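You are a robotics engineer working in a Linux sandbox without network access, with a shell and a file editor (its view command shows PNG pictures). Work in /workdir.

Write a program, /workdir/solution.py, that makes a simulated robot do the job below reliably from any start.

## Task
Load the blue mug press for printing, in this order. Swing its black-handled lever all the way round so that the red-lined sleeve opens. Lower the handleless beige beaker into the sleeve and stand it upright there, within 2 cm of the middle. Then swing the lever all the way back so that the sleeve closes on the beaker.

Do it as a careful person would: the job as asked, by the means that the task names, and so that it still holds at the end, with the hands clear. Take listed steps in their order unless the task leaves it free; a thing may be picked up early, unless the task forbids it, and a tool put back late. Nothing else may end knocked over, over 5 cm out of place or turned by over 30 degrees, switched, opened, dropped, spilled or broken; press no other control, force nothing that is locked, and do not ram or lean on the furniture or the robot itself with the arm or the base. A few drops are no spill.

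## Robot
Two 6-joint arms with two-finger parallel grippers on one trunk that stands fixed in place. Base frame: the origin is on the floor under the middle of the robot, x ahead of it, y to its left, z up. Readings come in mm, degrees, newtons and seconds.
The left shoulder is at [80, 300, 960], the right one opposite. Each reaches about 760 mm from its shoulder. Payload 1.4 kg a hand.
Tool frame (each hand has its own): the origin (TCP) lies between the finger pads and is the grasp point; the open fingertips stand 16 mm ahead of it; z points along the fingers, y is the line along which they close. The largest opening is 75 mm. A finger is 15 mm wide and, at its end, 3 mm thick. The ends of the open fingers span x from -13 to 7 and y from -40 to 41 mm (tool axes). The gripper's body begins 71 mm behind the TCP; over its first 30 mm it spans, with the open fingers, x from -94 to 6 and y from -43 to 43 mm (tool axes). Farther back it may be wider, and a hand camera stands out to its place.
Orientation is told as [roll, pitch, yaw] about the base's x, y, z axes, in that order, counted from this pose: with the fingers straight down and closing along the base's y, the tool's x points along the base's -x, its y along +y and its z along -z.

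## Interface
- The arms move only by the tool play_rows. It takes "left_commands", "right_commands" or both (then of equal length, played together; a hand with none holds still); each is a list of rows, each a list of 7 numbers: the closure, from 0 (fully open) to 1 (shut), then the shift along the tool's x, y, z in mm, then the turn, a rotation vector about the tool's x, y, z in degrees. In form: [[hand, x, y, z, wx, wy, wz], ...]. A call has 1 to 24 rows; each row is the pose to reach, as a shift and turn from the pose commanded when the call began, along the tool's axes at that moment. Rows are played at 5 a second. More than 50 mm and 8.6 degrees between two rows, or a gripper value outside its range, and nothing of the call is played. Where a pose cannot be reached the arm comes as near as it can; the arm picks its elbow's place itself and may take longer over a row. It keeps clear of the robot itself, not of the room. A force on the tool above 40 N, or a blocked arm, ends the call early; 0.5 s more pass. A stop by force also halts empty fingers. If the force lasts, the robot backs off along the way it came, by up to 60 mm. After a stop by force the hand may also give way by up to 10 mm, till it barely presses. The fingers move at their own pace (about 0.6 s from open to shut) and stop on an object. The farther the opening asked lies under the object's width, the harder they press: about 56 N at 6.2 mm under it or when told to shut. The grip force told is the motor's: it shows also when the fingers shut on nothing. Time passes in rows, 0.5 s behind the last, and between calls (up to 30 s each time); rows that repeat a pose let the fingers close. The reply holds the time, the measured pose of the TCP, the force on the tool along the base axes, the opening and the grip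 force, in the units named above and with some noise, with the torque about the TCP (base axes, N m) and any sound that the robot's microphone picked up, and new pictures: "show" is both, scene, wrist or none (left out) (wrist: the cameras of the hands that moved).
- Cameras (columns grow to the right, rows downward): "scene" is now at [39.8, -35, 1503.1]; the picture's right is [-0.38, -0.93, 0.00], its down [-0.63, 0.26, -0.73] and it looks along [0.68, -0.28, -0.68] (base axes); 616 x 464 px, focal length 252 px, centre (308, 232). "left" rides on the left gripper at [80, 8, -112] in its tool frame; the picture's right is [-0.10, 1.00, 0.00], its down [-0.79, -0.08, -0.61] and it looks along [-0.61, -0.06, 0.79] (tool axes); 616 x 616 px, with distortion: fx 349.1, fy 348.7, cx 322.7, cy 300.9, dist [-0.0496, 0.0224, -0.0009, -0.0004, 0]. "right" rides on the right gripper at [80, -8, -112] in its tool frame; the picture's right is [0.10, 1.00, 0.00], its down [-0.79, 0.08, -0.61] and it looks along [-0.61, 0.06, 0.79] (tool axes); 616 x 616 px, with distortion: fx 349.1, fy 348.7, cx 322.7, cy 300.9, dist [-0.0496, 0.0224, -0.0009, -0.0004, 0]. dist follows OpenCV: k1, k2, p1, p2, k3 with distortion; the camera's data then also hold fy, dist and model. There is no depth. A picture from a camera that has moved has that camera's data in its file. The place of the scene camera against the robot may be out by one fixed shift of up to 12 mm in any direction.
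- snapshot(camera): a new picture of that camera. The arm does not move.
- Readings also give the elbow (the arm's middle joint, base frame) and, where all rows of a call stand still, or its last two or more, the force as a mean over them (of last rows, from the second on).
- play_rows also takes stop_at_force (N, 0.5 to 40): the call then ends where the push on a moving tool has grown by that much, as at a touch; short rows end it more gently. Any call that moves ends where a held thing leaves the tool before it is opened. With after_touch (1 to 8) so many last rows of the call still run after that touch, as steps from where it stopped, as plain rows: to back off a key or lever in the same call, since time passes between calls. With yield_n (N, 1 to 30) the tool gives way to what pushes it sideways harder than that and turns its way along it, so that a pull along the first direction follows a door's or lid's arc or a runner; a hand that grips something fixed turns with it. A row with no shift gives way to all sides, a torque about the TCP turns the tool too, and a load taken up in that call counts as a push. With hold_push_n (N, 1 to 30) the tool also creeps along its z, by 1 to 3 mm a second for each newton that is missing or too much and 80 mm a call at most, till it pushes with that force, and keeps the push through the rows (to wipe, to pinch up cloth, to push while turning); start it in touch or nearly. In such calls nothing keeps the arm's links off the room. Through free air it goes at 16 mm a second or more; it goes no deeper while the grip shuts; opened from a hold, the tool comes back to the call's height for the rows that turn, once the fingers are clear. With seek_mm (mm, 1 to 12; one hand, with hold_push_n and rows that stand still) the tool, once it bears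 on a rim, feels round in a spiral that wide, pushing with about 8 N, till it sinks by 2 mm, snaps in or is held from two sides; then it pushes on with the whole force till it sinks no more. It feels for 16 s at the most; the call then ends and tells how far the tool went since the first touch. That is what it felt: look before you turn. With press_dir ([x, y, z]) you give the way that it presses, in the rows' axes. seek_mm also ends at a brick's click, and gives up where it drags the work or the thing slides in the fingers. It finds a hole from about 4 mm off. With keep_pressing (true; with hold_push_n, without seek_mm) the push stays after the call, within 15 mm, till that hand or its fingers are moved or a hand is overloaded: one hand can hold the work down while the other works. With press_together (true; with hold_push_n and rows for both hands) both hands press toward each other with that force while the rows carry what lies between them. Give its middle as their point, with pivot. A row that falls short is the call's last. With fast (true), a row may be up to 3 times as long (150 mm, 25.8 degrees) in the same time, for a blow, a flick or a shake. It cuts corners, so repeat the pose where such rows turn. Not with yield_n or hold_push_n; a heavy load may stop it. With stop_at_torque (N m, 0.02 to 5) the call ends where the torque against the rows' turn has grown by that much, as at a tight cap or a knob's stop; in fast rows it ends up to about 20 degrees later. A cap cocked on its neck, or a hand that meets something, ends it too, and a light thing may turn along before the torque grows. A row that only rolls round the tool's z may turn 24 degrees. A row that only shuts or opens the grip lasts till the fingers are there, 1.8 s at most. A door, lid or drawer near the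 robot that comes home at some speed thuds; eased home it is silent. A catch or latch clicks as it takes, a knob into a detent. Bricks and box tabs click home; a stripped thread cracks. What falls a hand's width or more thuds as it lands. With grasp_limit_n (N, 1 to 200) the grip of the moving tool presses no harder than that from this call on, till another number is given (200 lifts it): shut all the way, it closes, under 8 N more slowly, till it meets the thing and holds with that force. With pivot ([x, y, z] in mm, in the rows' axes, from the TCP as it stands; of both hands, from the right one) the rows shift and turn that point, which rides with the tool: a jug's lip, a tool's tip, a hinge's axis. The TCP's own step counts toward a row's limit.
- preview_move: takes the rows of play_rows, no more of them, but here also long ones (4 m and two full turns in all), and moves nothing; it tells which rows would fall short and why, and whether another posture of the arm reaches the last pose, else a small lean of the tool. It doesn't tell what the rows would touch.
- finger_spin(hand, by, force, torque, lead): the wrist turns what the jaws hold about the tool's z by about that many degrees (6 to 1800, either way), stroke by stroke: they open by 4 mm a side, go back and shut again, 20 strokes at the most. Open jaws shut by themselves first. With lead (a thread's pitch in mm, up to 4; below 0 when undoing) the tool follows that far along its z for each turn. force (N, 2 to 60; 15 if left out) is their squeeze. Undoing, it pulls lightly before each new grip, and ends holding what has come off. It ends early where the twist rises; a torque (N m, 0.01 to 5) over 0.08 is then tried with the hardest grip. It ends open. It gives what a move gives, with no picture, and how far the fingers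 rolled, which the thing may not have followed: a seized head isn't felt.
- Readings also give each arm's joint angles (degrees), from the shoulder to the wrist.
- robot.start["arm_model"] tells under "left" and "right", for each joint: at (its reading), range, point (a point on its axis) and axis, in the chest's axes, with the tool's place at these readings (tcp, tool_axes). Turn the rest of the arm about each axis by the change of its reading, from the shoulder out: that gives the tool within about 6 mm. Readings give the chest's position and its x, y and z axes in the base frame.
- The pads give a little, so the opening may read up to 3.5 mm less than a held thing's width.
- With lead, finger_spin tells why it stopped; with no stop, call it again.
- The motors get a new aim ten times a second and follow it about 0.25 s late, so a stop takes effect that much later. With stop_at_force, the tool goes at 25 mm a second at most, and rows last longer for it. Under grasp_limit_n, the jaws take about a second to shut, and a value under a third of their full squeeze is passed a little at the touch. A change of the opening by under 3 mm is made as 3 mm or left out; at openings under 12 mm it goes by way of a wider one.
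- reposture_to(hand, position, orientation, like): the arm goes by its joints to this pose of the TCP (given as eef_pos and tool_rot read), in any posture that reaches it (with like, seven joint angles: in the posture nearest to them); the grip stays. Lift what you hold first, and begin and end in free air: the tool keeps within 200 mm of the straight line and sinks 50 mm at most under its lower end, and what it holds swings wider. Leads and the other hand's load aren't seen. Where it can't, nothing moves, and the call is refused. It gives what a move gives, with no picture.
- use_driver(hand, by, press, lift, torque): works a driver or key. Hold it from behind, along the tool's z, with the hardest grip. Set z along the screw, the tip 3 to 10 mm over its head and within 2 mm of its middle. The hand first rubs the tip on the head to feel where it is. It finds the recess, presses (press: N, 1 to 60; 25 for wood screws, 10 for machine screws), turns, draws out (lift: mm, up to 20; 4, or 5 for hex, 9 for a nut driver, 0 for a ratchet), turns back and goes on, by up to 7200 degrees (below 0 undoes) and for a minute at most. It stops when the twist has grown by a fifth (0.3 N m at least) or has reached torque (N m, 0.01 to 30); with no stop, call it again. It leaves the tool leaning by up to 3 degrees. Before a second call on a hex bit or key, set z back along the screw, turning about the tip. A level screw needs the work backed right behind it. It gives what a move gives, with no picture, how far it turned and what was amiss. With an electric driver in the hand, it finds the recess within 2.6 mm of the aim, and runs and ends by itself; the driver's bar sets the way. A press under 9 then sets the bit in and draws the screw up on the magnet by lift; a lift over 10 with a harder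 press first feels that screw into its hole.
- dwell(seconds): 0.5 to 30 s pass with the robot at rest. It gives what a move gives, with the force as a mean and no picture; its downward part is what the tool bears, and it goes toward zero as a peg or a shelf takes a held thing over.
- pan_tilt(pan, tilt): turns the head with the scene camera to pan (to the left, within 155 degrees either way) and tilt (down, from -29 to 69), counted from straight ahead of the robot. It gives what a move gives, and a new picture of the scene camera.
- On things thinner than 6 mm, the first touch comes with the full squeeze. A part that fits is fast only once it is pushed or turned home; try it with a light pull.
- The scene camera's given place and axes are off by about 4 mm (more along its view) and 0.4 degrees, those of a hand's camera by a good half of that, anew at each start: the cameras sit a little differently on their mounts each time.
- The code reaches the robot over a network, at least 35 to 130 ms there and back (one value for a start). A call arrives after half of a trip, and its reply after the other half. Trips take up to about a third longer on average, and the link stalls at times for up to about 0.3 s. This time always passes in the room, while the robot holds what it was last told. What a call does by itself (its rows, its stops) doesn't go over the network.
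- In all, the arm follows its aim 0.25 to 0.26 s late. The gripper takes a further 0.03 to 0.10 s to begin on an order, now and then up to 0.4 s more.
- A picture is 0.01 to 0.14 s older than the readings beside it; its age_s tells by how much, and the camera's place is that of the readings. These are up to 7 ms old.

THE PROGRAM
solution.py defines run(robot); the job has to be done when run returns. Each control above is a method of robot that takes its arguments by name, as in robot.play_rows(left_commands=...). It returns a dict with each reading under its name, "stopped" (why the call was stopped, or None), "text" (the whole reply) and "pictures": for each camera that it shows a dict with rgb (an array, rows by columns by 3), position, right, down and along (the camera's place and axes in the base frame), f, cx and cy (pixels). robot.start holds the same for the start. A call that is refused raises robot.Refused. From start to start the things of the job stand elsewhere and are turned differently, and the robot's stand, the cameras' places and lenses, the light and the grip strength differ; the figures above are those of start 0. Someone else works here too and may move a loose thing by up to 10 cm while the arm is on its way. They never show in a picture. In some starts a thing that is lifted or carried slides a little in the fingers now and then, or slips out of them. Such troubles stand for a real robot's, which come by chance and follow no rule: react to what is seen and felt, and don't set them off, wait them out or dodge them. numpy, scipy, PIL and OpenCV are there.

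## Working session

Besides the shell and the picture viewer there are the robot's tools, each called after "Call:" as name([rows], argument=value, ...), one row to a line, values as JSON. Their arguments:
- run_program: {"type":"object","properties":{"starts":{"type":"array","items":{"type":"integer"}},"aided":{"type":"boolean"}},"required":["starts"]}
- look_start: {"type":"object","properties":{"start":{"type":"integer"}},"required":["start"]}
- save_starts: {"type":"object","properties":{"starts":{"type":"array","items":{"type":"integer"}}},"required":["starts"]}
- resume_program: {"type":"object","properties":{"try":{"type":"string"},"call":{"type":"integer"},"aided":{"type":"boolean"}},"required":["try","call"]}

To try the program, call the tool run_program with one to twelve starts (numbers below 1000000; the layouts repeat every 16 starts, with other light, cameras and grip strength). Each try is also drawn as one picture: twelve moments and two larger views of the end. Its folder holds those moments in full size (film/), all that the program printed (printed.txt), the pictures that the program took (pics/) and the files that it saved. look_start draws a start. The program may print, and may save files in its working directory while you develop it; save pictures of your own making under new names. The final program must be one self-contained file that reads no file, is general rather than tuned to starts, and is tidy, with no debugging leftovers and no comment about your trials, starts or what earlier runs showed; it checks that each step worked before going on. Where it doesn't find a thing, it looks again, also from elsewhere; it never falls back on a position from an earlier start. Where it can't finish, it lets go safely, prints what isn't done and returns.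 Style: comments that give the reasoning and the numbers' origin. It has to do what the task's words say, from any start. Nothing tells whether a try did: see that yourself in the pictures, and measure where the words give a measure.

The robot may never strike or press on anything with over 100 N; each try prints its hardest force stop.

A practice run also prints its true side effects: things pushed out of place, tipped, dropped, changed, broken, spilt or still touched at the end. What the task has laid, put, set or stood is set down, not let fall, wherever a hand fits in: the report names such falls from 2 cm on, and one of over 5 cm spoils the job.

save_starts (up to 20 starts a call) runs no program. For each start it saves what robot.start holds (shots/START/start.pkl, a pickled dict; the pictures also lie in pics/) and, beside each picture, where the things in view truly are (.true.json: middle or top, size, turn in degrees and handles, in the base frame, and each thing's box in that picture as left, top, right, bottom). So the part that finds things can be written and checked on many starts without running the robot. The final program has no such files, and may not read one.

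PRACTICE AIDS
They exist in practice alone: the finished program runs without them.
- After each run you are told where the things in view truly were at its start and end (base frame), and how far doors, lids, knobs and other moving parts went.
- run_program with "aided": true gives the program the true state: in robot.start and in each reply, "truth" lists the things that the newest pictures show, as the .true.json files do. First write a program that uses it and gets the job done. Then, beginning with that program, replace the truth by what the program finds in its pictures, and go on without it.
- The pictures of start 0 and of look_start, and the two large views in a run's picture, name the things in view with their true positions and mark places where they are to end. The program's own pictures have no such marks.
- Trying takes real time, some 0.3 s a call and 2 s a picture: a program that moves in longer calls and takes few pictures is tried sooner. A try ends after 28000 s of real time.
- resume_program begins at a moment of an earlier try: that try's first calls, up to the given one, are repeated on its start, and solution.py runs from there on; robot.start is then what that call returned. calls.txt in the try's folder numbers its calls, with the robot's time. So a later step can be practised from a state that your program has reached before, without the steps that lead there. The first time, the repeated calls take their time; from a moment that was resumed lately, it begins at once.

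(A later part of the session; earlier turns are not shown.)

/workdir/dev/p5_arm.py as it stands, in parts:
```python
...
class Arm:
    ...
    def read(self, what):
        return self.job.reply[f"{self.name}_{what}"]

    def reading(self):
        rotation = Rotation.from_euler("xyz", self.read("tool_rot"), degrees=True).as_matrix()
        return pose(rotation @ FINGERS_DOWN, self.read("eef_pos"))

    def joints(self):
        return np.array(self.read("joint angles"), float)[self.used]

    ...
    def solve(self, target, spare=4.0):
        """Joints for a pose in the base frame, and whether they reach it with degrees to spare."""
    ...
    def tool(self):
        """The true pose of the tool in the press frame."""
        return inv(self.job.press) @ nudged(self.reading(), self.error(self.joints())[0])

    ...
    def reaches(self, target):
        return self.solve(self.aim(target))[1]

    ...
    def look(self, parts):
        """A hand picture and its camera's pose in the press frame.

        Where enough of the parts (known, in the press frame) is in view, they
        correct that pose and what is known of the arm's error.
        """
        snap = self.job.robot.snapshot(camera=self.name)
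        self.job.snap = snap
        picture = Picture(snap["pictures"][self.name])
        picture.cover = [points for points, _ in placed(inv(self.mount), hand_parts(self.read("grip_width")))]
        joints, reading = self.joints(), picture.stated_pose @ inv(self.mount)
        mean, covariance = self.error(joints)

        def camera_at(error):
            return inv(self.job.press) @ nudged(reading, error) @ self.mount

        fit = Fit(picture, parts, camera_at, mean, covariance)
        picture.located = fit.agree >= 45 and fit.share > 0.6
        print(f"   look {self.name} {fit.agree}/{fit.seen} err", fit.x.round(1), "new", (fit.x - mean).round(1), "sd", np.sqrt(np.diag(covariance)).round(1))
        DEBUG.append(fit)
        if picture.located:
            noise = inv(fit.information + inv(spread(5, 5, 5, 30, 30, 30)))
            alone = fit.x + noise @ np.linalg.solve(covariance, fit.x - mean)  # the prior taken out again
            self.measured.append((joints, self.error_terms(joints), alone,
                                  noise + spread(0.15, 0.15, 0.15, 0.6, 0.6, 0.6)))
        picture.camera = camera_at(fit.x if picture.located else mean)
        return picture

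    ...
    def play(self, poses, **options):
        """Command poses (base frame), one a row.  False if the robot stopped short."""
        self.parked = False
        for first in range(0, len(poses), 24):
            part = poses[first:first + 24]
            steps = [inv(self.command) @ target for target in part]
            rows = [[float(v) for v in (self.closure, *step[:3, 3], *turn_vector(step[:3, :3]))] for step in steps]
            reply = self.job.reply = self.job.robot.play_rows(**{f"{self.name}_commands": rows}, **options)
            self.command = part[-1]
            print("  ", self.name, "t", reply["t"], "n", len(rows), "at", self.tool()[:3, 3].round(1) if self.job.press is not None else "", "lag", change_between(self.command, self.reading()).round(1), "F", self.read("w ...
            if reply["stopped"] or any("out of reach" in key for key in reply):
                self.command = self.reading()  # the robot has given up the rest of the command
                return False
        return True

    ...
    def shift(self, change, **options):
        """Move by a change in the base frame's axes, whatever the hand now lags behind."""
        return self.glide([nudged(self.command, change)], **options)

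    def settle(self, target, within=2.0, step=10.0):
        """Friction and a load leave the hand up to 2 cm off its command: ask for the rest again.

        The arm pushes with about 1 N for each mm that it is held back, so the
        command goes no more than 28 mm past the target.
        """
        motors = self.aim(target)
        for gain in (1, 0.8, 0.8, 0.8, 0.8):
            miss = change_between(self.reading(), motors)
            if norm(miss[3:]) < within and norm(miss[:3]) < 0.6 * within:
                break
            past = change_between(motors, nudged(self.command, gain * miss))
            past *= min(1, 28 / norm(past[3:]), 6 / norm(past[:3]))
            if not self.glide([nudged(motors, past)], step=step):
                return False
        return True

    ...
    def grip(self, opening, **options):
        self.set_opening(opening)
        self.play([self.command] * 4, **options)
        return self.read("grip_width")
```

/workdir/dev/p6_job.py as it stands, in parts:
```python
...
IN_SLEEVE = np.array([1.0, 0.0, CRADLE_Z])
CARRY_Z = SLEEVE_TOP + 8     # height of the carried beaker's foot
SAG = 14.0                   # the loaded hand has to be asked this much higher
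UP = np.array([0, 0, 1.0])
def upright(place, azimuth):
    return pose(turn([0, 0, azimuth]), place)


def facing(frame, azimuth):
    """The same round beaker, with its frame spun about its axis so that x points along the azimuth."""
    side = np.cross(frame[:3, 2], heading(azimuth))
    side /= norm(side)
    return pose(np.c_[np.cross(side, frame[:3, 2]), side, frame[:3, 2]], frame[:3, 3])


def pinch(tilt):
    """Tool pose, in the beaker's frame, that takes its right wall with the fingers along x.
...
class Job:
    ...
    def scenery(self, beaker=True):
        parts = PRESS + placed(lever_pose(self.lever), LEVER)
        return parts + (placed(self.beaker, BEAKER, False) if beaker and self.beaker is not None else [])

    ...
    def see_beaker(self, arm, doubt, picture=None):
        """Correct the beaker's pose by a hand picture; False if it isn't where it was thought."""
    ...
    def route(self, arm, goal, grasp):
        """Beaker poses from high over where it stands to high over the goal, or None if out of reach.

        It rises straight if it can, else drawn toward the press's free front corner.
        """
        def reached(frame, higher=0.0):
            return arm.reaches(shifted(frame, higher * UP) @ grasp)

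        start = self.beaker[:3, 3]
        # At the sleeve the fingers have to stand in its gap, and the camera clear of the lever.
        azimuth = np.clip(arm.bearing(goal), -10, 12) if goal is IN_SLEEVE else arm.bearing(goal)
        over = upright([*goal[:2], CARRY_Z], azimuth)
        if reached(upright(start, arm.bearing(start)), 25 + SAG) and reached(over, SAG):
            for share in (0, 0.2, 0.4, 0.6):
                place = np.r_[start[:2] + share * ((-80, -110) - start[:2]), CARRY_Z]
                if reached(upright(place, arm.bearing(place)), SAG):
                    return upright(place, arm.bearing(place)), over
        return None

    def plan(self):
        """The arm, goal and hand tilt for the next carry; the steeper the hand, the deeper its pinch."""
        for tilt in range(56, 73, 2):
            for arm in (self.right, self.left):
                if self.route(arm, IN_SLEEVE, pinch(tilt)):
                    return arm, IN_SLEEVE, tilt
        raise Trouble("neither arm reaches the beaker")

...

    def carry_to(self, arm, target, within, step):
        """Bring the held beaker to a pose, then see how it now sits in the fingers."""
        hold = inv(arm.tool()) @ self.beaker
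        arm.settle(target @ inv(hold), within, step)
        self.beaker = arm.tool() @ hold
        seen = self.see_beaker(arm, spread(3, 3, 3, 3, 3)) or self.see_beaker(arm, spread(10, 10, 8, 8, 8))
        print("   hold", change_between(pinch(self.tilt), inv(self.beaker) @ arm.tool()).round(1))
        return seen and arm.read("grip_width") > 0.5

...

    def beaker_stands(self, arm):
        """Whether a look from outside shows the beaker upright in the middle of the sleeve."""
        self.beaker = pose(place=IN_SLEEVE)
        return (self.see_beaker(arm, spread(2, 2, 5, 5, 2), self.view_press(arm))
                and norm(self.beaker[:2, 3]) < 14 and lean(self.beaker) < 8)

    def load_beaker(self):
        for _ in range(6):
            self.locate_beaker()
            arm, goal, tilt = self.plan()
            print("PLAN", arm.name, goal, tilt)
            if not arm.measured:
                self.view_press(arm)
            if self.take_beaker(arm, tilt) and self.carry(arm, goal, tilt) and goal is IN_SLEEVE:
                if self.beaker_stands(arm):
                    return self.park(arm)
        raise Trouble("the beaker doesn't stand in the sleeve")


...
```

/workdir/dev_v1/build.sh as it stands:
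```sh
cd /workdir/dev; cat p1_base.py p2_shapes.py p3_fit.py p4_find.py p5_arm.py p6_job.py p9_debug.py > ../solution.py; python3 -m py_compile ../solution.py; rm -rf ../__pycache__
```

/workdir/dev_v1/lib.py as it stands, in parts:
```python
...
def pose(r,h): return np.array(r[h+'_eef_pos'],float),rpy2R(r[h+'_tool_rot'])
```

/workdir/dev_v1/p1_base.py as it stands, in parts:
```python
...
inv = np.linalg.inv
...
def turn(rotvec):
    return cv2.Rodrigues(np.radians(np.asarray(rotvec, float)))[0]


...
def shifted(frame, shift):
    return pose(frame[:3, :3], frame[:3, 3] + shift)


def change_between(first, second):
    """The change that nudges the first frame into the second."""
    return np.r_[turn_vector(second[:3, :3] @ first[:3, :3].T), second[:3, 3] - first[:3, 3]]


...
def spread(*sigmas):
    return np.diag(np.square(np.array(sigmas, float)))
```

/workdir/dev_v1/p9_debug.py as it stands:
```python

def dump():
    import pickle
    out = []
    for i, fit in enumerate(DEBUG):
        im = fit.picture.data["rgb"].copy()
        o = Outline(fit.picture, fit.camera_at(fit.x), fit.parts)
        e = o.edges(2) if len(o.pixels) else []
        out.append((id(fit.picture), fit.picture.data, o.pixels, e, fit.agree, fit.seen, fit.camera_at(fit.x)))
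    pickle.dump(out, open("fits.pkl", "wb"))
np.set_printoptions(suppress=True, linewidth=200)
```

```bash
cd /workdir/runs && for s in 2 3 5 6 7; do echo == $s; grep -E "PLAN|pinch miss|hold|heights|LOST|not seen|reach|beaker at|stop" 008_start$s/printed.txt | cut -c1-200; done; echo; sed -n '/PLAN/,/heights/p' 008_start6/printed.txt | grep -v -E "clamp|pink" | cut -c1-170
```

```text
== 2
beaker at [-136.5 -297.6    0.4]
PLAN left [ 1.  0. 24.] 64
   pinch miss [-0.5 -0.3  0.1 -0.5  0.3 -0.3]
   hold [-1.5 -0.7 -0.  -2.2  4.4 -0.1]
   hold [-1.4 -0.4 -0.  -1.8  4.6 -0. ]
   hold [-1.1 -0.9 -0.1 -2.5  4.3 -0.1]
   hold [-0.9 -1.  -0.1 -2.4  4.4  0. ]
   hold [-0.8 -1.  -0.1 -2.3  4.4  0.1]
   heights [41.1 39.5 36.5 34.2 31.6 27.5 25.7 25.3 25.  24.5]
== 3
beaker at [-147.  -226.3    0.1]
PLAN right [ 1.  0. 24.] 62
   pinch miss [ 0.1 -0.5  0.1 -0.5 -0.9  1.6]
   hold [ 1.4  2.5 -0.1 -0.9  3.2 -1.3]
   hold [ 1.4  2.4 -0.3 -1.3  3.2 -1.2]
   beaker not seen 69 128
   hold [ 1.6  2.8 -0.4 -0.8  3.2 -1.4]
   hold [ 1.4  2.8 -0.4 -0.9  3.4 -1.2]
   hold [ 1.4  2.7 -0.5 -1.   3.4 -1.2]
   heights [35.5 32.1 30.  27.9 27.5 27.4 27. ]
== 5
beaker at [ -88.2 -289.2    0.8]
PLAN left [ 1.  0. 24.] 62
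   pinch miss [-0.2 -0.6  0.1 -1.2 -0.7  3.4]
   hold [ 2.3  6.2  0.1 -6.6  3.6  2. ]
   left t 60.5 n 9 at [-116.1 -257.8  203.1] lag [ -0.6   1.5  -1.7  -9.7 -16.3 -38.1] F [-5.2, 4.3, -3.5] [-0.12, 0.01, -0.03] w 2.9 50.6  [('left hand out of reach, approached as far as the arm can'
   hold [ 2.3  6.   0.1 -6.8  3.5  2.1]
   left t 64.7 n 18 at [-23.2 -56.3 224.7] lag [ -0.7  -0.4  -3.5 -14.3 -26.3   0.5] F [-2.0, 0.5, -2.0] [-0.03, -0.06, -0.04] w 2.9 51.2  [('left hand out of reach, approached as far as the arm can',
   hold [ 2.3  5.9 -0.1 -6.8  3.5  2.2]
   hold [ 2.3  6.1 -0.3 -6.6  3.6  2.1]
   hold [ 2.2  5.8 -0.2 -6.8  3.6  2.2]
   heights [37.1 32.8 30.  26.7 26.5 26.1 26. ]
== 6
beaker at [ -48.8 -258.3    0.6]
PLAN right [ 1.  0. 24.] 66
   pinch miss [ 0.4 -0.4  0.2 -0.2 -0.1 -1.9]
   hold [ 1.8  2.8 -0.2 -0.4  1.6  1.7]
   hold [ 1.9  2.6 -0.2 -0.7  1.6  1.9]
   hold [ 2.2  2.4 -0.1 -0.7  1.5  1.8]
   hold [ 2.1  2.6 -0.1 -0.3  1.8  2. ]
   hold [ 2.1  2.7 -0.3 -0.2  1.8  1.9]
   heights [35.3 35.8 31.4 29.5 28.3 28.2 28.2]
== 7
beaker at [ -76.6 -293.4    0.6]
PLAN left [ 1.  0. 24.] 62
   pinch miss [-0.5 -0.9 -0.  -1.3 -1.5  2.8]
   hold [ 1.5  2.6  0.1  0.7  2.2 -0.5]
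   hold [ 1.6  2.7  0.1  0.7  2.2 -0.5]
   hold [ 1.8  2.6 -0.2  0.5  2.2 -0.4]
   hold [ 1.8  2.8 -0.3  0.7  2.2 -0.5]
   hold [ 1.9  2.9 -0.3  0.8  2.2 -0.5]
   heights [36.2 34.4 32.2 29.8 27.5 26.6 26.4 26.5]

PLAN right [ 1.  0. 24.] 66
   right t 42.6 n 14 at [-130.1  -54.7  226.5] lag [ 0.4 -0.3  0.2  0.5 -1.5  2.1] F [0.8, 0.8, 1.8] [-0.04, 0.06, 0.06] w 75.0 0.1  
   look right 97/114 err [-1.2  0.1  3.4 -2.1  0.8 -1.4] new [-1.2  0.1  3.4 -2.1  0.8 -1.4] sd [ 2.6  2.4  3.4 13.6 14.3 15.3]
   right t 45.3 n 9 at [ -96.2 -303.6  165.2] lag [-0.2  0.5 -0.2  3.9  0.7 -0. ] F [3.1, 1.9, 0.9] [0.03, 0.06, -0.04] w 27.6 0.0  
   look right 52/64 err [-2.3  0.1  3.3  1.8  9.7 -0.3] new [-0.1 -0.2  0.8  2.5  7.8  2. ] sd [0.8 0.8 0.7 5.3 4.5 4.3]
   beaker 89 97 foot [ -44.6 -251.5    2.3] lean 0.6 x [ 0.2 -0.6  2.4  6.2  1.5]
      TRUE bisque beaker [548.0, -207.0, 933.0] 0 None
   right t 47.3 n 5 at [ -40.2 -286.5  137.7] lag [-0.2  0.8  0.3 -2.1 -0.6 -1.2] F [-4.0, -1.0, -1.1] [0.0, 0.04, 0.05] w 27.6 0.0  
   look right 30/37 err [-2.3  0.2  2.7  4.3  5.8  1. ] new [-0.  -0.  -0.4  2.4 -3.5  1.5] sd [0.5 0.5 0.6 3.6 2.3 2.5]
   beaker 79 95 foot [ -44.2 -248.1    2.4] lean 0.5 x [ 0.2  0.2  0.3  2.9 -0.3]
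      TRUE bisque beaker [548.0, -207.0, 933.0] 0 None
   right t 48.7 n 2 at [ -35.9 -282.6  141.8] lag [-0.3  0.   0.2 -0.9 -0.5  1.8] F [-1.4, -0.8, 0.4] [-0.03, 0.05, 0.04] w 27.6 0.2  
   right t 50.5 n 6 at [ -35.5 -283.4  110.8] lag [-0.3 -0.8  0.1  0.8 -1.2  5.8] F [-0.5, -1.1, 3.7] [-0.01, 0.16, -0.04] w 27.6 0.0  
   right t 51.5 n 2 at [ -36.9 -282.6  107.6] lag [-0.4 -0.8 -0.1  0.8 -1.   5.9] F [-1.9, -0.6, 1.7] [-0.04, 0.0, 0.03] w 27.6 0.0  
   look right 24/28 err [-2.1  0.1  2.9  3.1  7.  -0.1] new [ 0.2 -0.1 -0.2  0.9 -2.2  0.6] sd [0.5 0.6 0.6 3.8 2.4 2.6]
   beaker 92 126 foot [ -43.  -247.5    1.4] lean 1.1 x [ 0.3 -0.6 -0.6 -0.2 -1.4]
      TRUE bisque beaker [548.0, -207.0, 933.0] 0 None
   pinch miss [ 0.4 -0.4  0.2 -0.2 -0.1 -1.9]
   right t 58.1 n 4 at [ -36.4 -282.1  109. ] lag [ 0.  -1.  -0.   1.3 -0.5  7.3] F [-0.2, -0.3, 1.4] [-0.06, 0.23, 0.04] w 3.9 56.5  
   right t 59.7 n 5 at [ -40.  -283.1  110.5] lag [ -0.3   2.   -0.   -2.3  -1.4 -16.3] F [0.7, -0.4, 0.0] [-0.01, -0.15, -0.01] w 3.5 56.1  
   right t 61.1 n 4 at [ -41.2 -283.   119.9] lag [ -0.7   4.1  -0.2  -6.3  -2.1 -25.8] F [0.6, -0.5, -4.4] [-0.01, -0.1, -0.02] w 3.5 56.3  
   right t 62.3 n 3 at [ -39.6 -282.4  128.9] lag [ -1.    4.8  -0.2  -8.5  -2.2 -28.2] F [0.0, -0.3, -4.0] [-0.01, 0.01, -0.02] w 3.5 55.9  
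   look right 22/25 err [-2.4  0.2  3.   3.   6.9 -1.2] new [-0.1  0.  -0.2  1.  -2.4 -0.7] sd [0.5 0.5 0.6 3.7 2.3 2.5]
   beaker 101 121 foot [ -41.7 -251.7   21.8] lean 2.7 x [-1.2 -2.9  0.8 -1.1  0.5]
      TRUE bisque beaker [548.0, -210.0, 951.0] 2 None
   hold [ 1.8  2.8 -0.2 -0.4  1.6  1.7]
   right t 65.0 n 8 at [ -33.6 -279.3  240.4] lag [ -0.9   2.1  -0.2  -6.2  -1.7 -12.6] F [-4.6, -1.4, -4.5] [-0.1, -0.07, 0.02] w 3.5 56.1  
   right t 65.9 n 2 at [ -34.5 -279.   231.7] lag [ -0.8   2.1  -0.2  -5.5  -0.9 -10. ] F [-1.8, -0.2, -2.0] [-0.05, -0.05, 0.0] w 3.5 56.0  
   look right 12/18 err [-2.3  0.1  3.   1.3  7.9 -1.7] new [-0.2 -0.  -0.1  0.2 -0.6 -1. ] sd [0.6 0.6 0.6 3.6 2.7 2.7]
   beaker 108 121 foot [ -41.1 -246.4  125.2] lean 0.3 x [-0.1  0.2 -0.2 -0.1 -0.5]
      TRUE bisque beaker [551.0, -203.0, 1056.0] 1 None
   hold [ 1.9  2.6 -0.2 -0.7  1.6  1.9]
   right t 70.6 n 18 at [ 10.5 -34.7 223.7] lag [ -2.    2.2   0.2  -2.9  -3.2 -12.9] F [5.2, 2.8, 1.8] [-0.11, 0.04, 0.06] w 3.5 56.2  
   right t 71.6 n 2 at [ 10.5 -32.9 213.3] lag [ -2.8   3.3   0.4  -0.7  -3.3 -25.6] F [-0.6, -0.9, -4.5] [-0.11, -0.02, 0.03] w 3.5 56.2  
   right t 72.6 n 2 at [  8.  -32.7 231.4] lag [ -2.4   2.8   0.4  -1.   -3.4 -18. ] F [-2.1, -2.8, -3.7] [-0.05, -0.07, 0.06] w 3.5 56.0  
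   right t 73.5 n 2 at [  8.6 -31.2 216.3] lag [ -2.9   3.5   0.4  -0.2  -2.2 -29.3] F [5.6, 3.4, 0.5] [-0.11, 0.02, 0.04] w 3.5 56.8  
   right t 74.5 n 2 at [  5.5 -33.7 244.5] lag [-1.9  2.   0.4 -2.7 -3.7 -9.2] F [-2.3, -2.6, -2.2] [-0.03, -0.07, 0.04] w 3.5 55.7  
   look right 26/30 err [-3.3  0.8  2.6 -1.5  0.7 -4.7] new [-0.6  0.4 -0.2 -0.7 -4.5 -2.6] sd [0.6 0.5 0.6 3.4 3.2 3.1]
   beaker 108 121 foot [  1.3   0.1 138.3] lean 1.5 x [-0.3  0.  -0.6 -0.4 -0.4]
      TRUE bisque beaker [599.0, 45.0, 1065.0] 1 None
   hold [ 2.2  2.4 -0.1 -0.7  1.5  1.8]
   right t 77.0 n 7 at [  7.9 -30.7 171.2] lag [ -2.7   3.1   0.3  -2.6  -1.8 -24.6] F [12.9, 9.4, 3.6] [-0.09, 0.12, 0.0] w 3.5 55.9  
   right t 78.2 n 3 at [  8.  -31.8 175.2] lag [ -3.2   3.8   0.1  -2.3  -1.4 -32.8] F [1.4, 1.7, -3.6] [-0.08, -0.05, 0.0] w 3.5 56.4  
   right t 79.2 n 2 at [  8.5 -32.4 184.9] lag [ -2.8   3.4   0.   -1.4  -1.4 -29.4] F [-4.2, -3.9, -6.5] [0.01, -0.14, -0.06] w 3.5 55.5  
   look right 33/44 err [-3.2  0.9  2.7 -0.7  1.2 -6.6] new [-0.6  0.4 -0.3 -0.1 -4.7 -4.9] sd [0.7 0.6 0.6 3.6 3.2 3.3]
   beaker 108 121 foot [ 1.7  0.1 78.4] lean 0.2 x [ 0.2 -0.2 -1.4 -0.2 -0.2]
      TRUE bisque beaker [599.0, 45.0, 1004.0] 1 None
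   hold [ 2.1  2.6 -0.1 -0.3  1.8  2. ]
   right t 81.8 n 7 at [  6.  -33.6 142.5] lag [ -2.7   3.5  -0.1  -3.5  -2.8 -28. ] F [11.2, 8.7, 1.6] [-0.14, 0.1, -0.04] w 3.5 56.1  
   right t 82.8 n 2 at [  5.6 -32.7 142. ] lag [ -2.7   3.7  -0.1  -5.5  -2.9 -28.3] F [-2.0, -1.9, -3.0] [-0.11, -0.02, -0.04] w 3.2 56.1  
   right t 83.7 n 2 at [  7.2 -32.1 146.7] lag [ -2.4   3.3  -0.2  -5.8  -2.8 -23.3] F [-3.1, -2.0, -3.7] [-0.05, -0.05, -0.07] w 3.2 56.0  
   right t 84.7 n 2 at [  8.1 -31.  148.4] lag [ -2.2   2.7   0.1  -5.7  -1.6 -18.3] F [0.1, 0.9, -1.1] [-0.08, 0.0, -0.04] w 3.2 56.3  
   right t 85.7 n 2 at [  7.8 -31.8 146.1] lag [ -2.1   2.5   0.3  -6.   -1.5 -15.9] F [-5.6, -3.5, -3.1] [-0.02, -0.05, 0.01] w 3.2 55.6  
   look right 78/107 err [-3.   0.9  2.8 -1.9  1.5 -5.8] new [-0.4  0.5 -0.2 -1.5 -5.  -4.3] sd [0.7 0.6 0.6 3.8 3.3 3.4]
   beaker 106 121 foot [-1.  -5.1 35.3] lean 0.3 x [-0.5  0.3 -2.5 -5.5 -4.7]
      TRUE bisque beaker [598.0, 45.0, 965.0] 1 None
   hold [ 2.1  2.7 -0.3 -0.2  1.8  1.9]
   right t 87.3 n 2 at [  6.5 -36.3 142.5] lag [ -2.    2.3   0.3  -5.9  -1.2 -12.4] F [0.2, 0.7, -0.5] [-0.05, 0.04, 0.02] w 3.2 56.2  
   right t 88.3 n 2 at [  6.1 -36.2 138.1] lag [ -2.1   2.5   0.3  -6.3  -1.1 -13.8] F [1.5, 1.0, 0.4] [-0.11, 0.04, -0.01] w 3.2 56.2  
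   right t 89.3 n 2 at [  6.4 -36.2 136.2] lag [ -2.1   2.4   0.3  -6.   -1.2 -12.7] F [1.9, 1.1, 0.4] [-0.15, 0.07, 0.02] w 3.2 56.5  
   right t 90.2 n 2 at [  7.3 -35.6 134.9] lag [ -1.8   2.    0.2  -5.1  -0.6 -11. ] F [2.5, 1.4, 1.9] [-0.11, 0.13, 0.03] w 3.2 56.3  
   right t 91.2 n 2 at [  8.5 -34.6 134.6] lag [-1.5  1.5  0.2 -4.   0.3 -8.3] F [3.0, 2.6, 1.2] [-0.09, 0.13, 0.02] w 3.2 56.1  
   right t 92.2 n 2 at [  9.5 -33.6 134.5] lag [-1.2  1.1  0.2 -3.   1.2 -5.4] F [4.5, 3.5, 1.7] [-0.08, 0.24, 0.08] w 3.2 56.4  
   heights [35.3 35.8 31.4 29.5 28.3 28.2 28.2]
```

```bash
cd /workdir/dev && python3 - <<'E'
s=open('p6_job.py').read()
s=s.replace('''        over = upright([*goal[:2], CARRY_Z], azimuth)
''','''        over = upright([goal[0] - 10, goal[1] - 5, CARRY_Z], azimuth)  # well clear of the fixed half
''')
s=s.replace('''                if self.route(arm, IN_SLEEVE, pinch(tilt)):
                    return arm, IN_SLEEVE, tilt
''','''                route = self.route(arm, IN_SLEEVE, pinch(tilt))
                if route:
                    return arm, IN_SLEEVE, tilt, route
''')
a=s.index('    def carry_to(')
b=s.index('    def beaker_stands')
s=s[:a]+'''    def carry_to(self, arm, target, step, tries=1):
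        """Bring the held beaker to a pose, then see how it now sits in the fingers."""
        hold = inv(arm.tool()) @ self.beaker
        for _ in range(8):  # where upright is out of reach, let it lean back
            if arm.reaches(shifted(target, SAG * UP) @ inv(hold)):
                break
            target = target @ pose(turn([0, -2, 0]))
        arm.settle(target @ inv(hold), 3, step, tries)
        self.beaker = arm.tool() @ hold
        return self.still_holds(arm)

    def still_holds(self, arm):
        picture = arm.look(self.scenery())
        seen = (self.see_beaker(arm, spread(3, 3, 3, 3, 3), picture)
                or self.see_beaker(arm, spread(10, 10, 8, 8, 8), picture))
        print("   hold", change_between(pinch(self.tilt), inv(self.beaker) @ arm.tool()).round(1))
        return seen and arm.read("grip_width") > 0.5

    def set_down(self, arm, target):
        """Lower the beaker in steps of 3 mm, steering it to the target, until it no longer sinks."""
        hold = inv(arm.tool()) @ self.beaker
        heights = [self.beaker[2, 3]]
        for _ in range(25):
            above = heights[-1] - target[2, 3]
            steer = 0.5 * change_between(arm.tool(), target @ inv(hold)) * (above > 5)
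            arm.shift(np.r_[np.clip(steer[:3], -1, 1), np.clip(steer[3:5], -4, 4), -3 if above < 20 else -6])
            self.beaker = arm.tool() @ hold
            heights.append(self.beaker[2, 3])
            if len(heights) > 3 and heights[-4] - heights[-1] < 2 and above < 6:
                break
        print("   heights", np.round(heights, 1))

    def carry(self, arm, goal, tilt, route):
        self.tilt = tilt
        high, over = route
        self.beaker = facing(self.beaker, np.degrees(np.arctan2(*arm.tool()[1::-1, 2])))
        end = pose(over[:3, :3], goal)
        stages = [(shifted(self.beaker, (20 + SAG) * UP), 8, 1), (high, 15, 1), (over, 15, 1),
                  (shifted(over, -35 * UP), 10, 1), (shifted(end, 28 * UP), 8, 1)]
        held = all(self.carry_to(arm, *stage) for stage in stages)
        if held:
            self.set_down(arm, end)
            self.still_holds(arm)
        else:
            print("LOST")
        arm.grip(22)
        arm.shift([0, 0, 0, 0, 0, 60], step=10)
        return held

'''+s[b:]
s=s.replace("arm, goal, tilt = self.plan()","arm, goal, tilt, route = self.plan()").replace("self.carry(arm, goal, tilt)","self.carry(arm, goal, tilt, route)")
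open('p6_job.py','w').write(s)
s=open('p5_arm.py').read()
s=s.replace("within=2.0, step=10.0):","within=2.0, step=10.0, tries=4):").replace("for gain in (1, 0.8, 0.8, 0.8, 0.8):","for gain in [1] + [0.8] * (tries - 1):")
s=s.replace("picture.located = fit.agree >= 45 and fit.share > 0.6","picture.located = fit.share > (0.6 if fit.agree >= 45 else 0.72 if fit.agree >= 22 else 1)")
s=s.replace('''"lag", change_between(self.command, self.reading()).round(1),''','''"lag", change_between(self.command, self.reading()).round(1), "q", self.joints(), "dq", (self.solve(self.reading(), 0)[0] - self.solve(self.command, 0)[0]).round(1),''')
open('p5_arm.py','w').write(s)
open('p9_debug.py','a').write('''
import builtins
_log = open("log.txt", "w")
def print(*a):
    builtins.print(*a, file=_log, flush=True)
    if str(a[0]).startswith(("Done", "Not done", "LOST", "PLAN")):
        builtins.print(*a)
''')
E
sh build.sh
```

```text
(no output)
```

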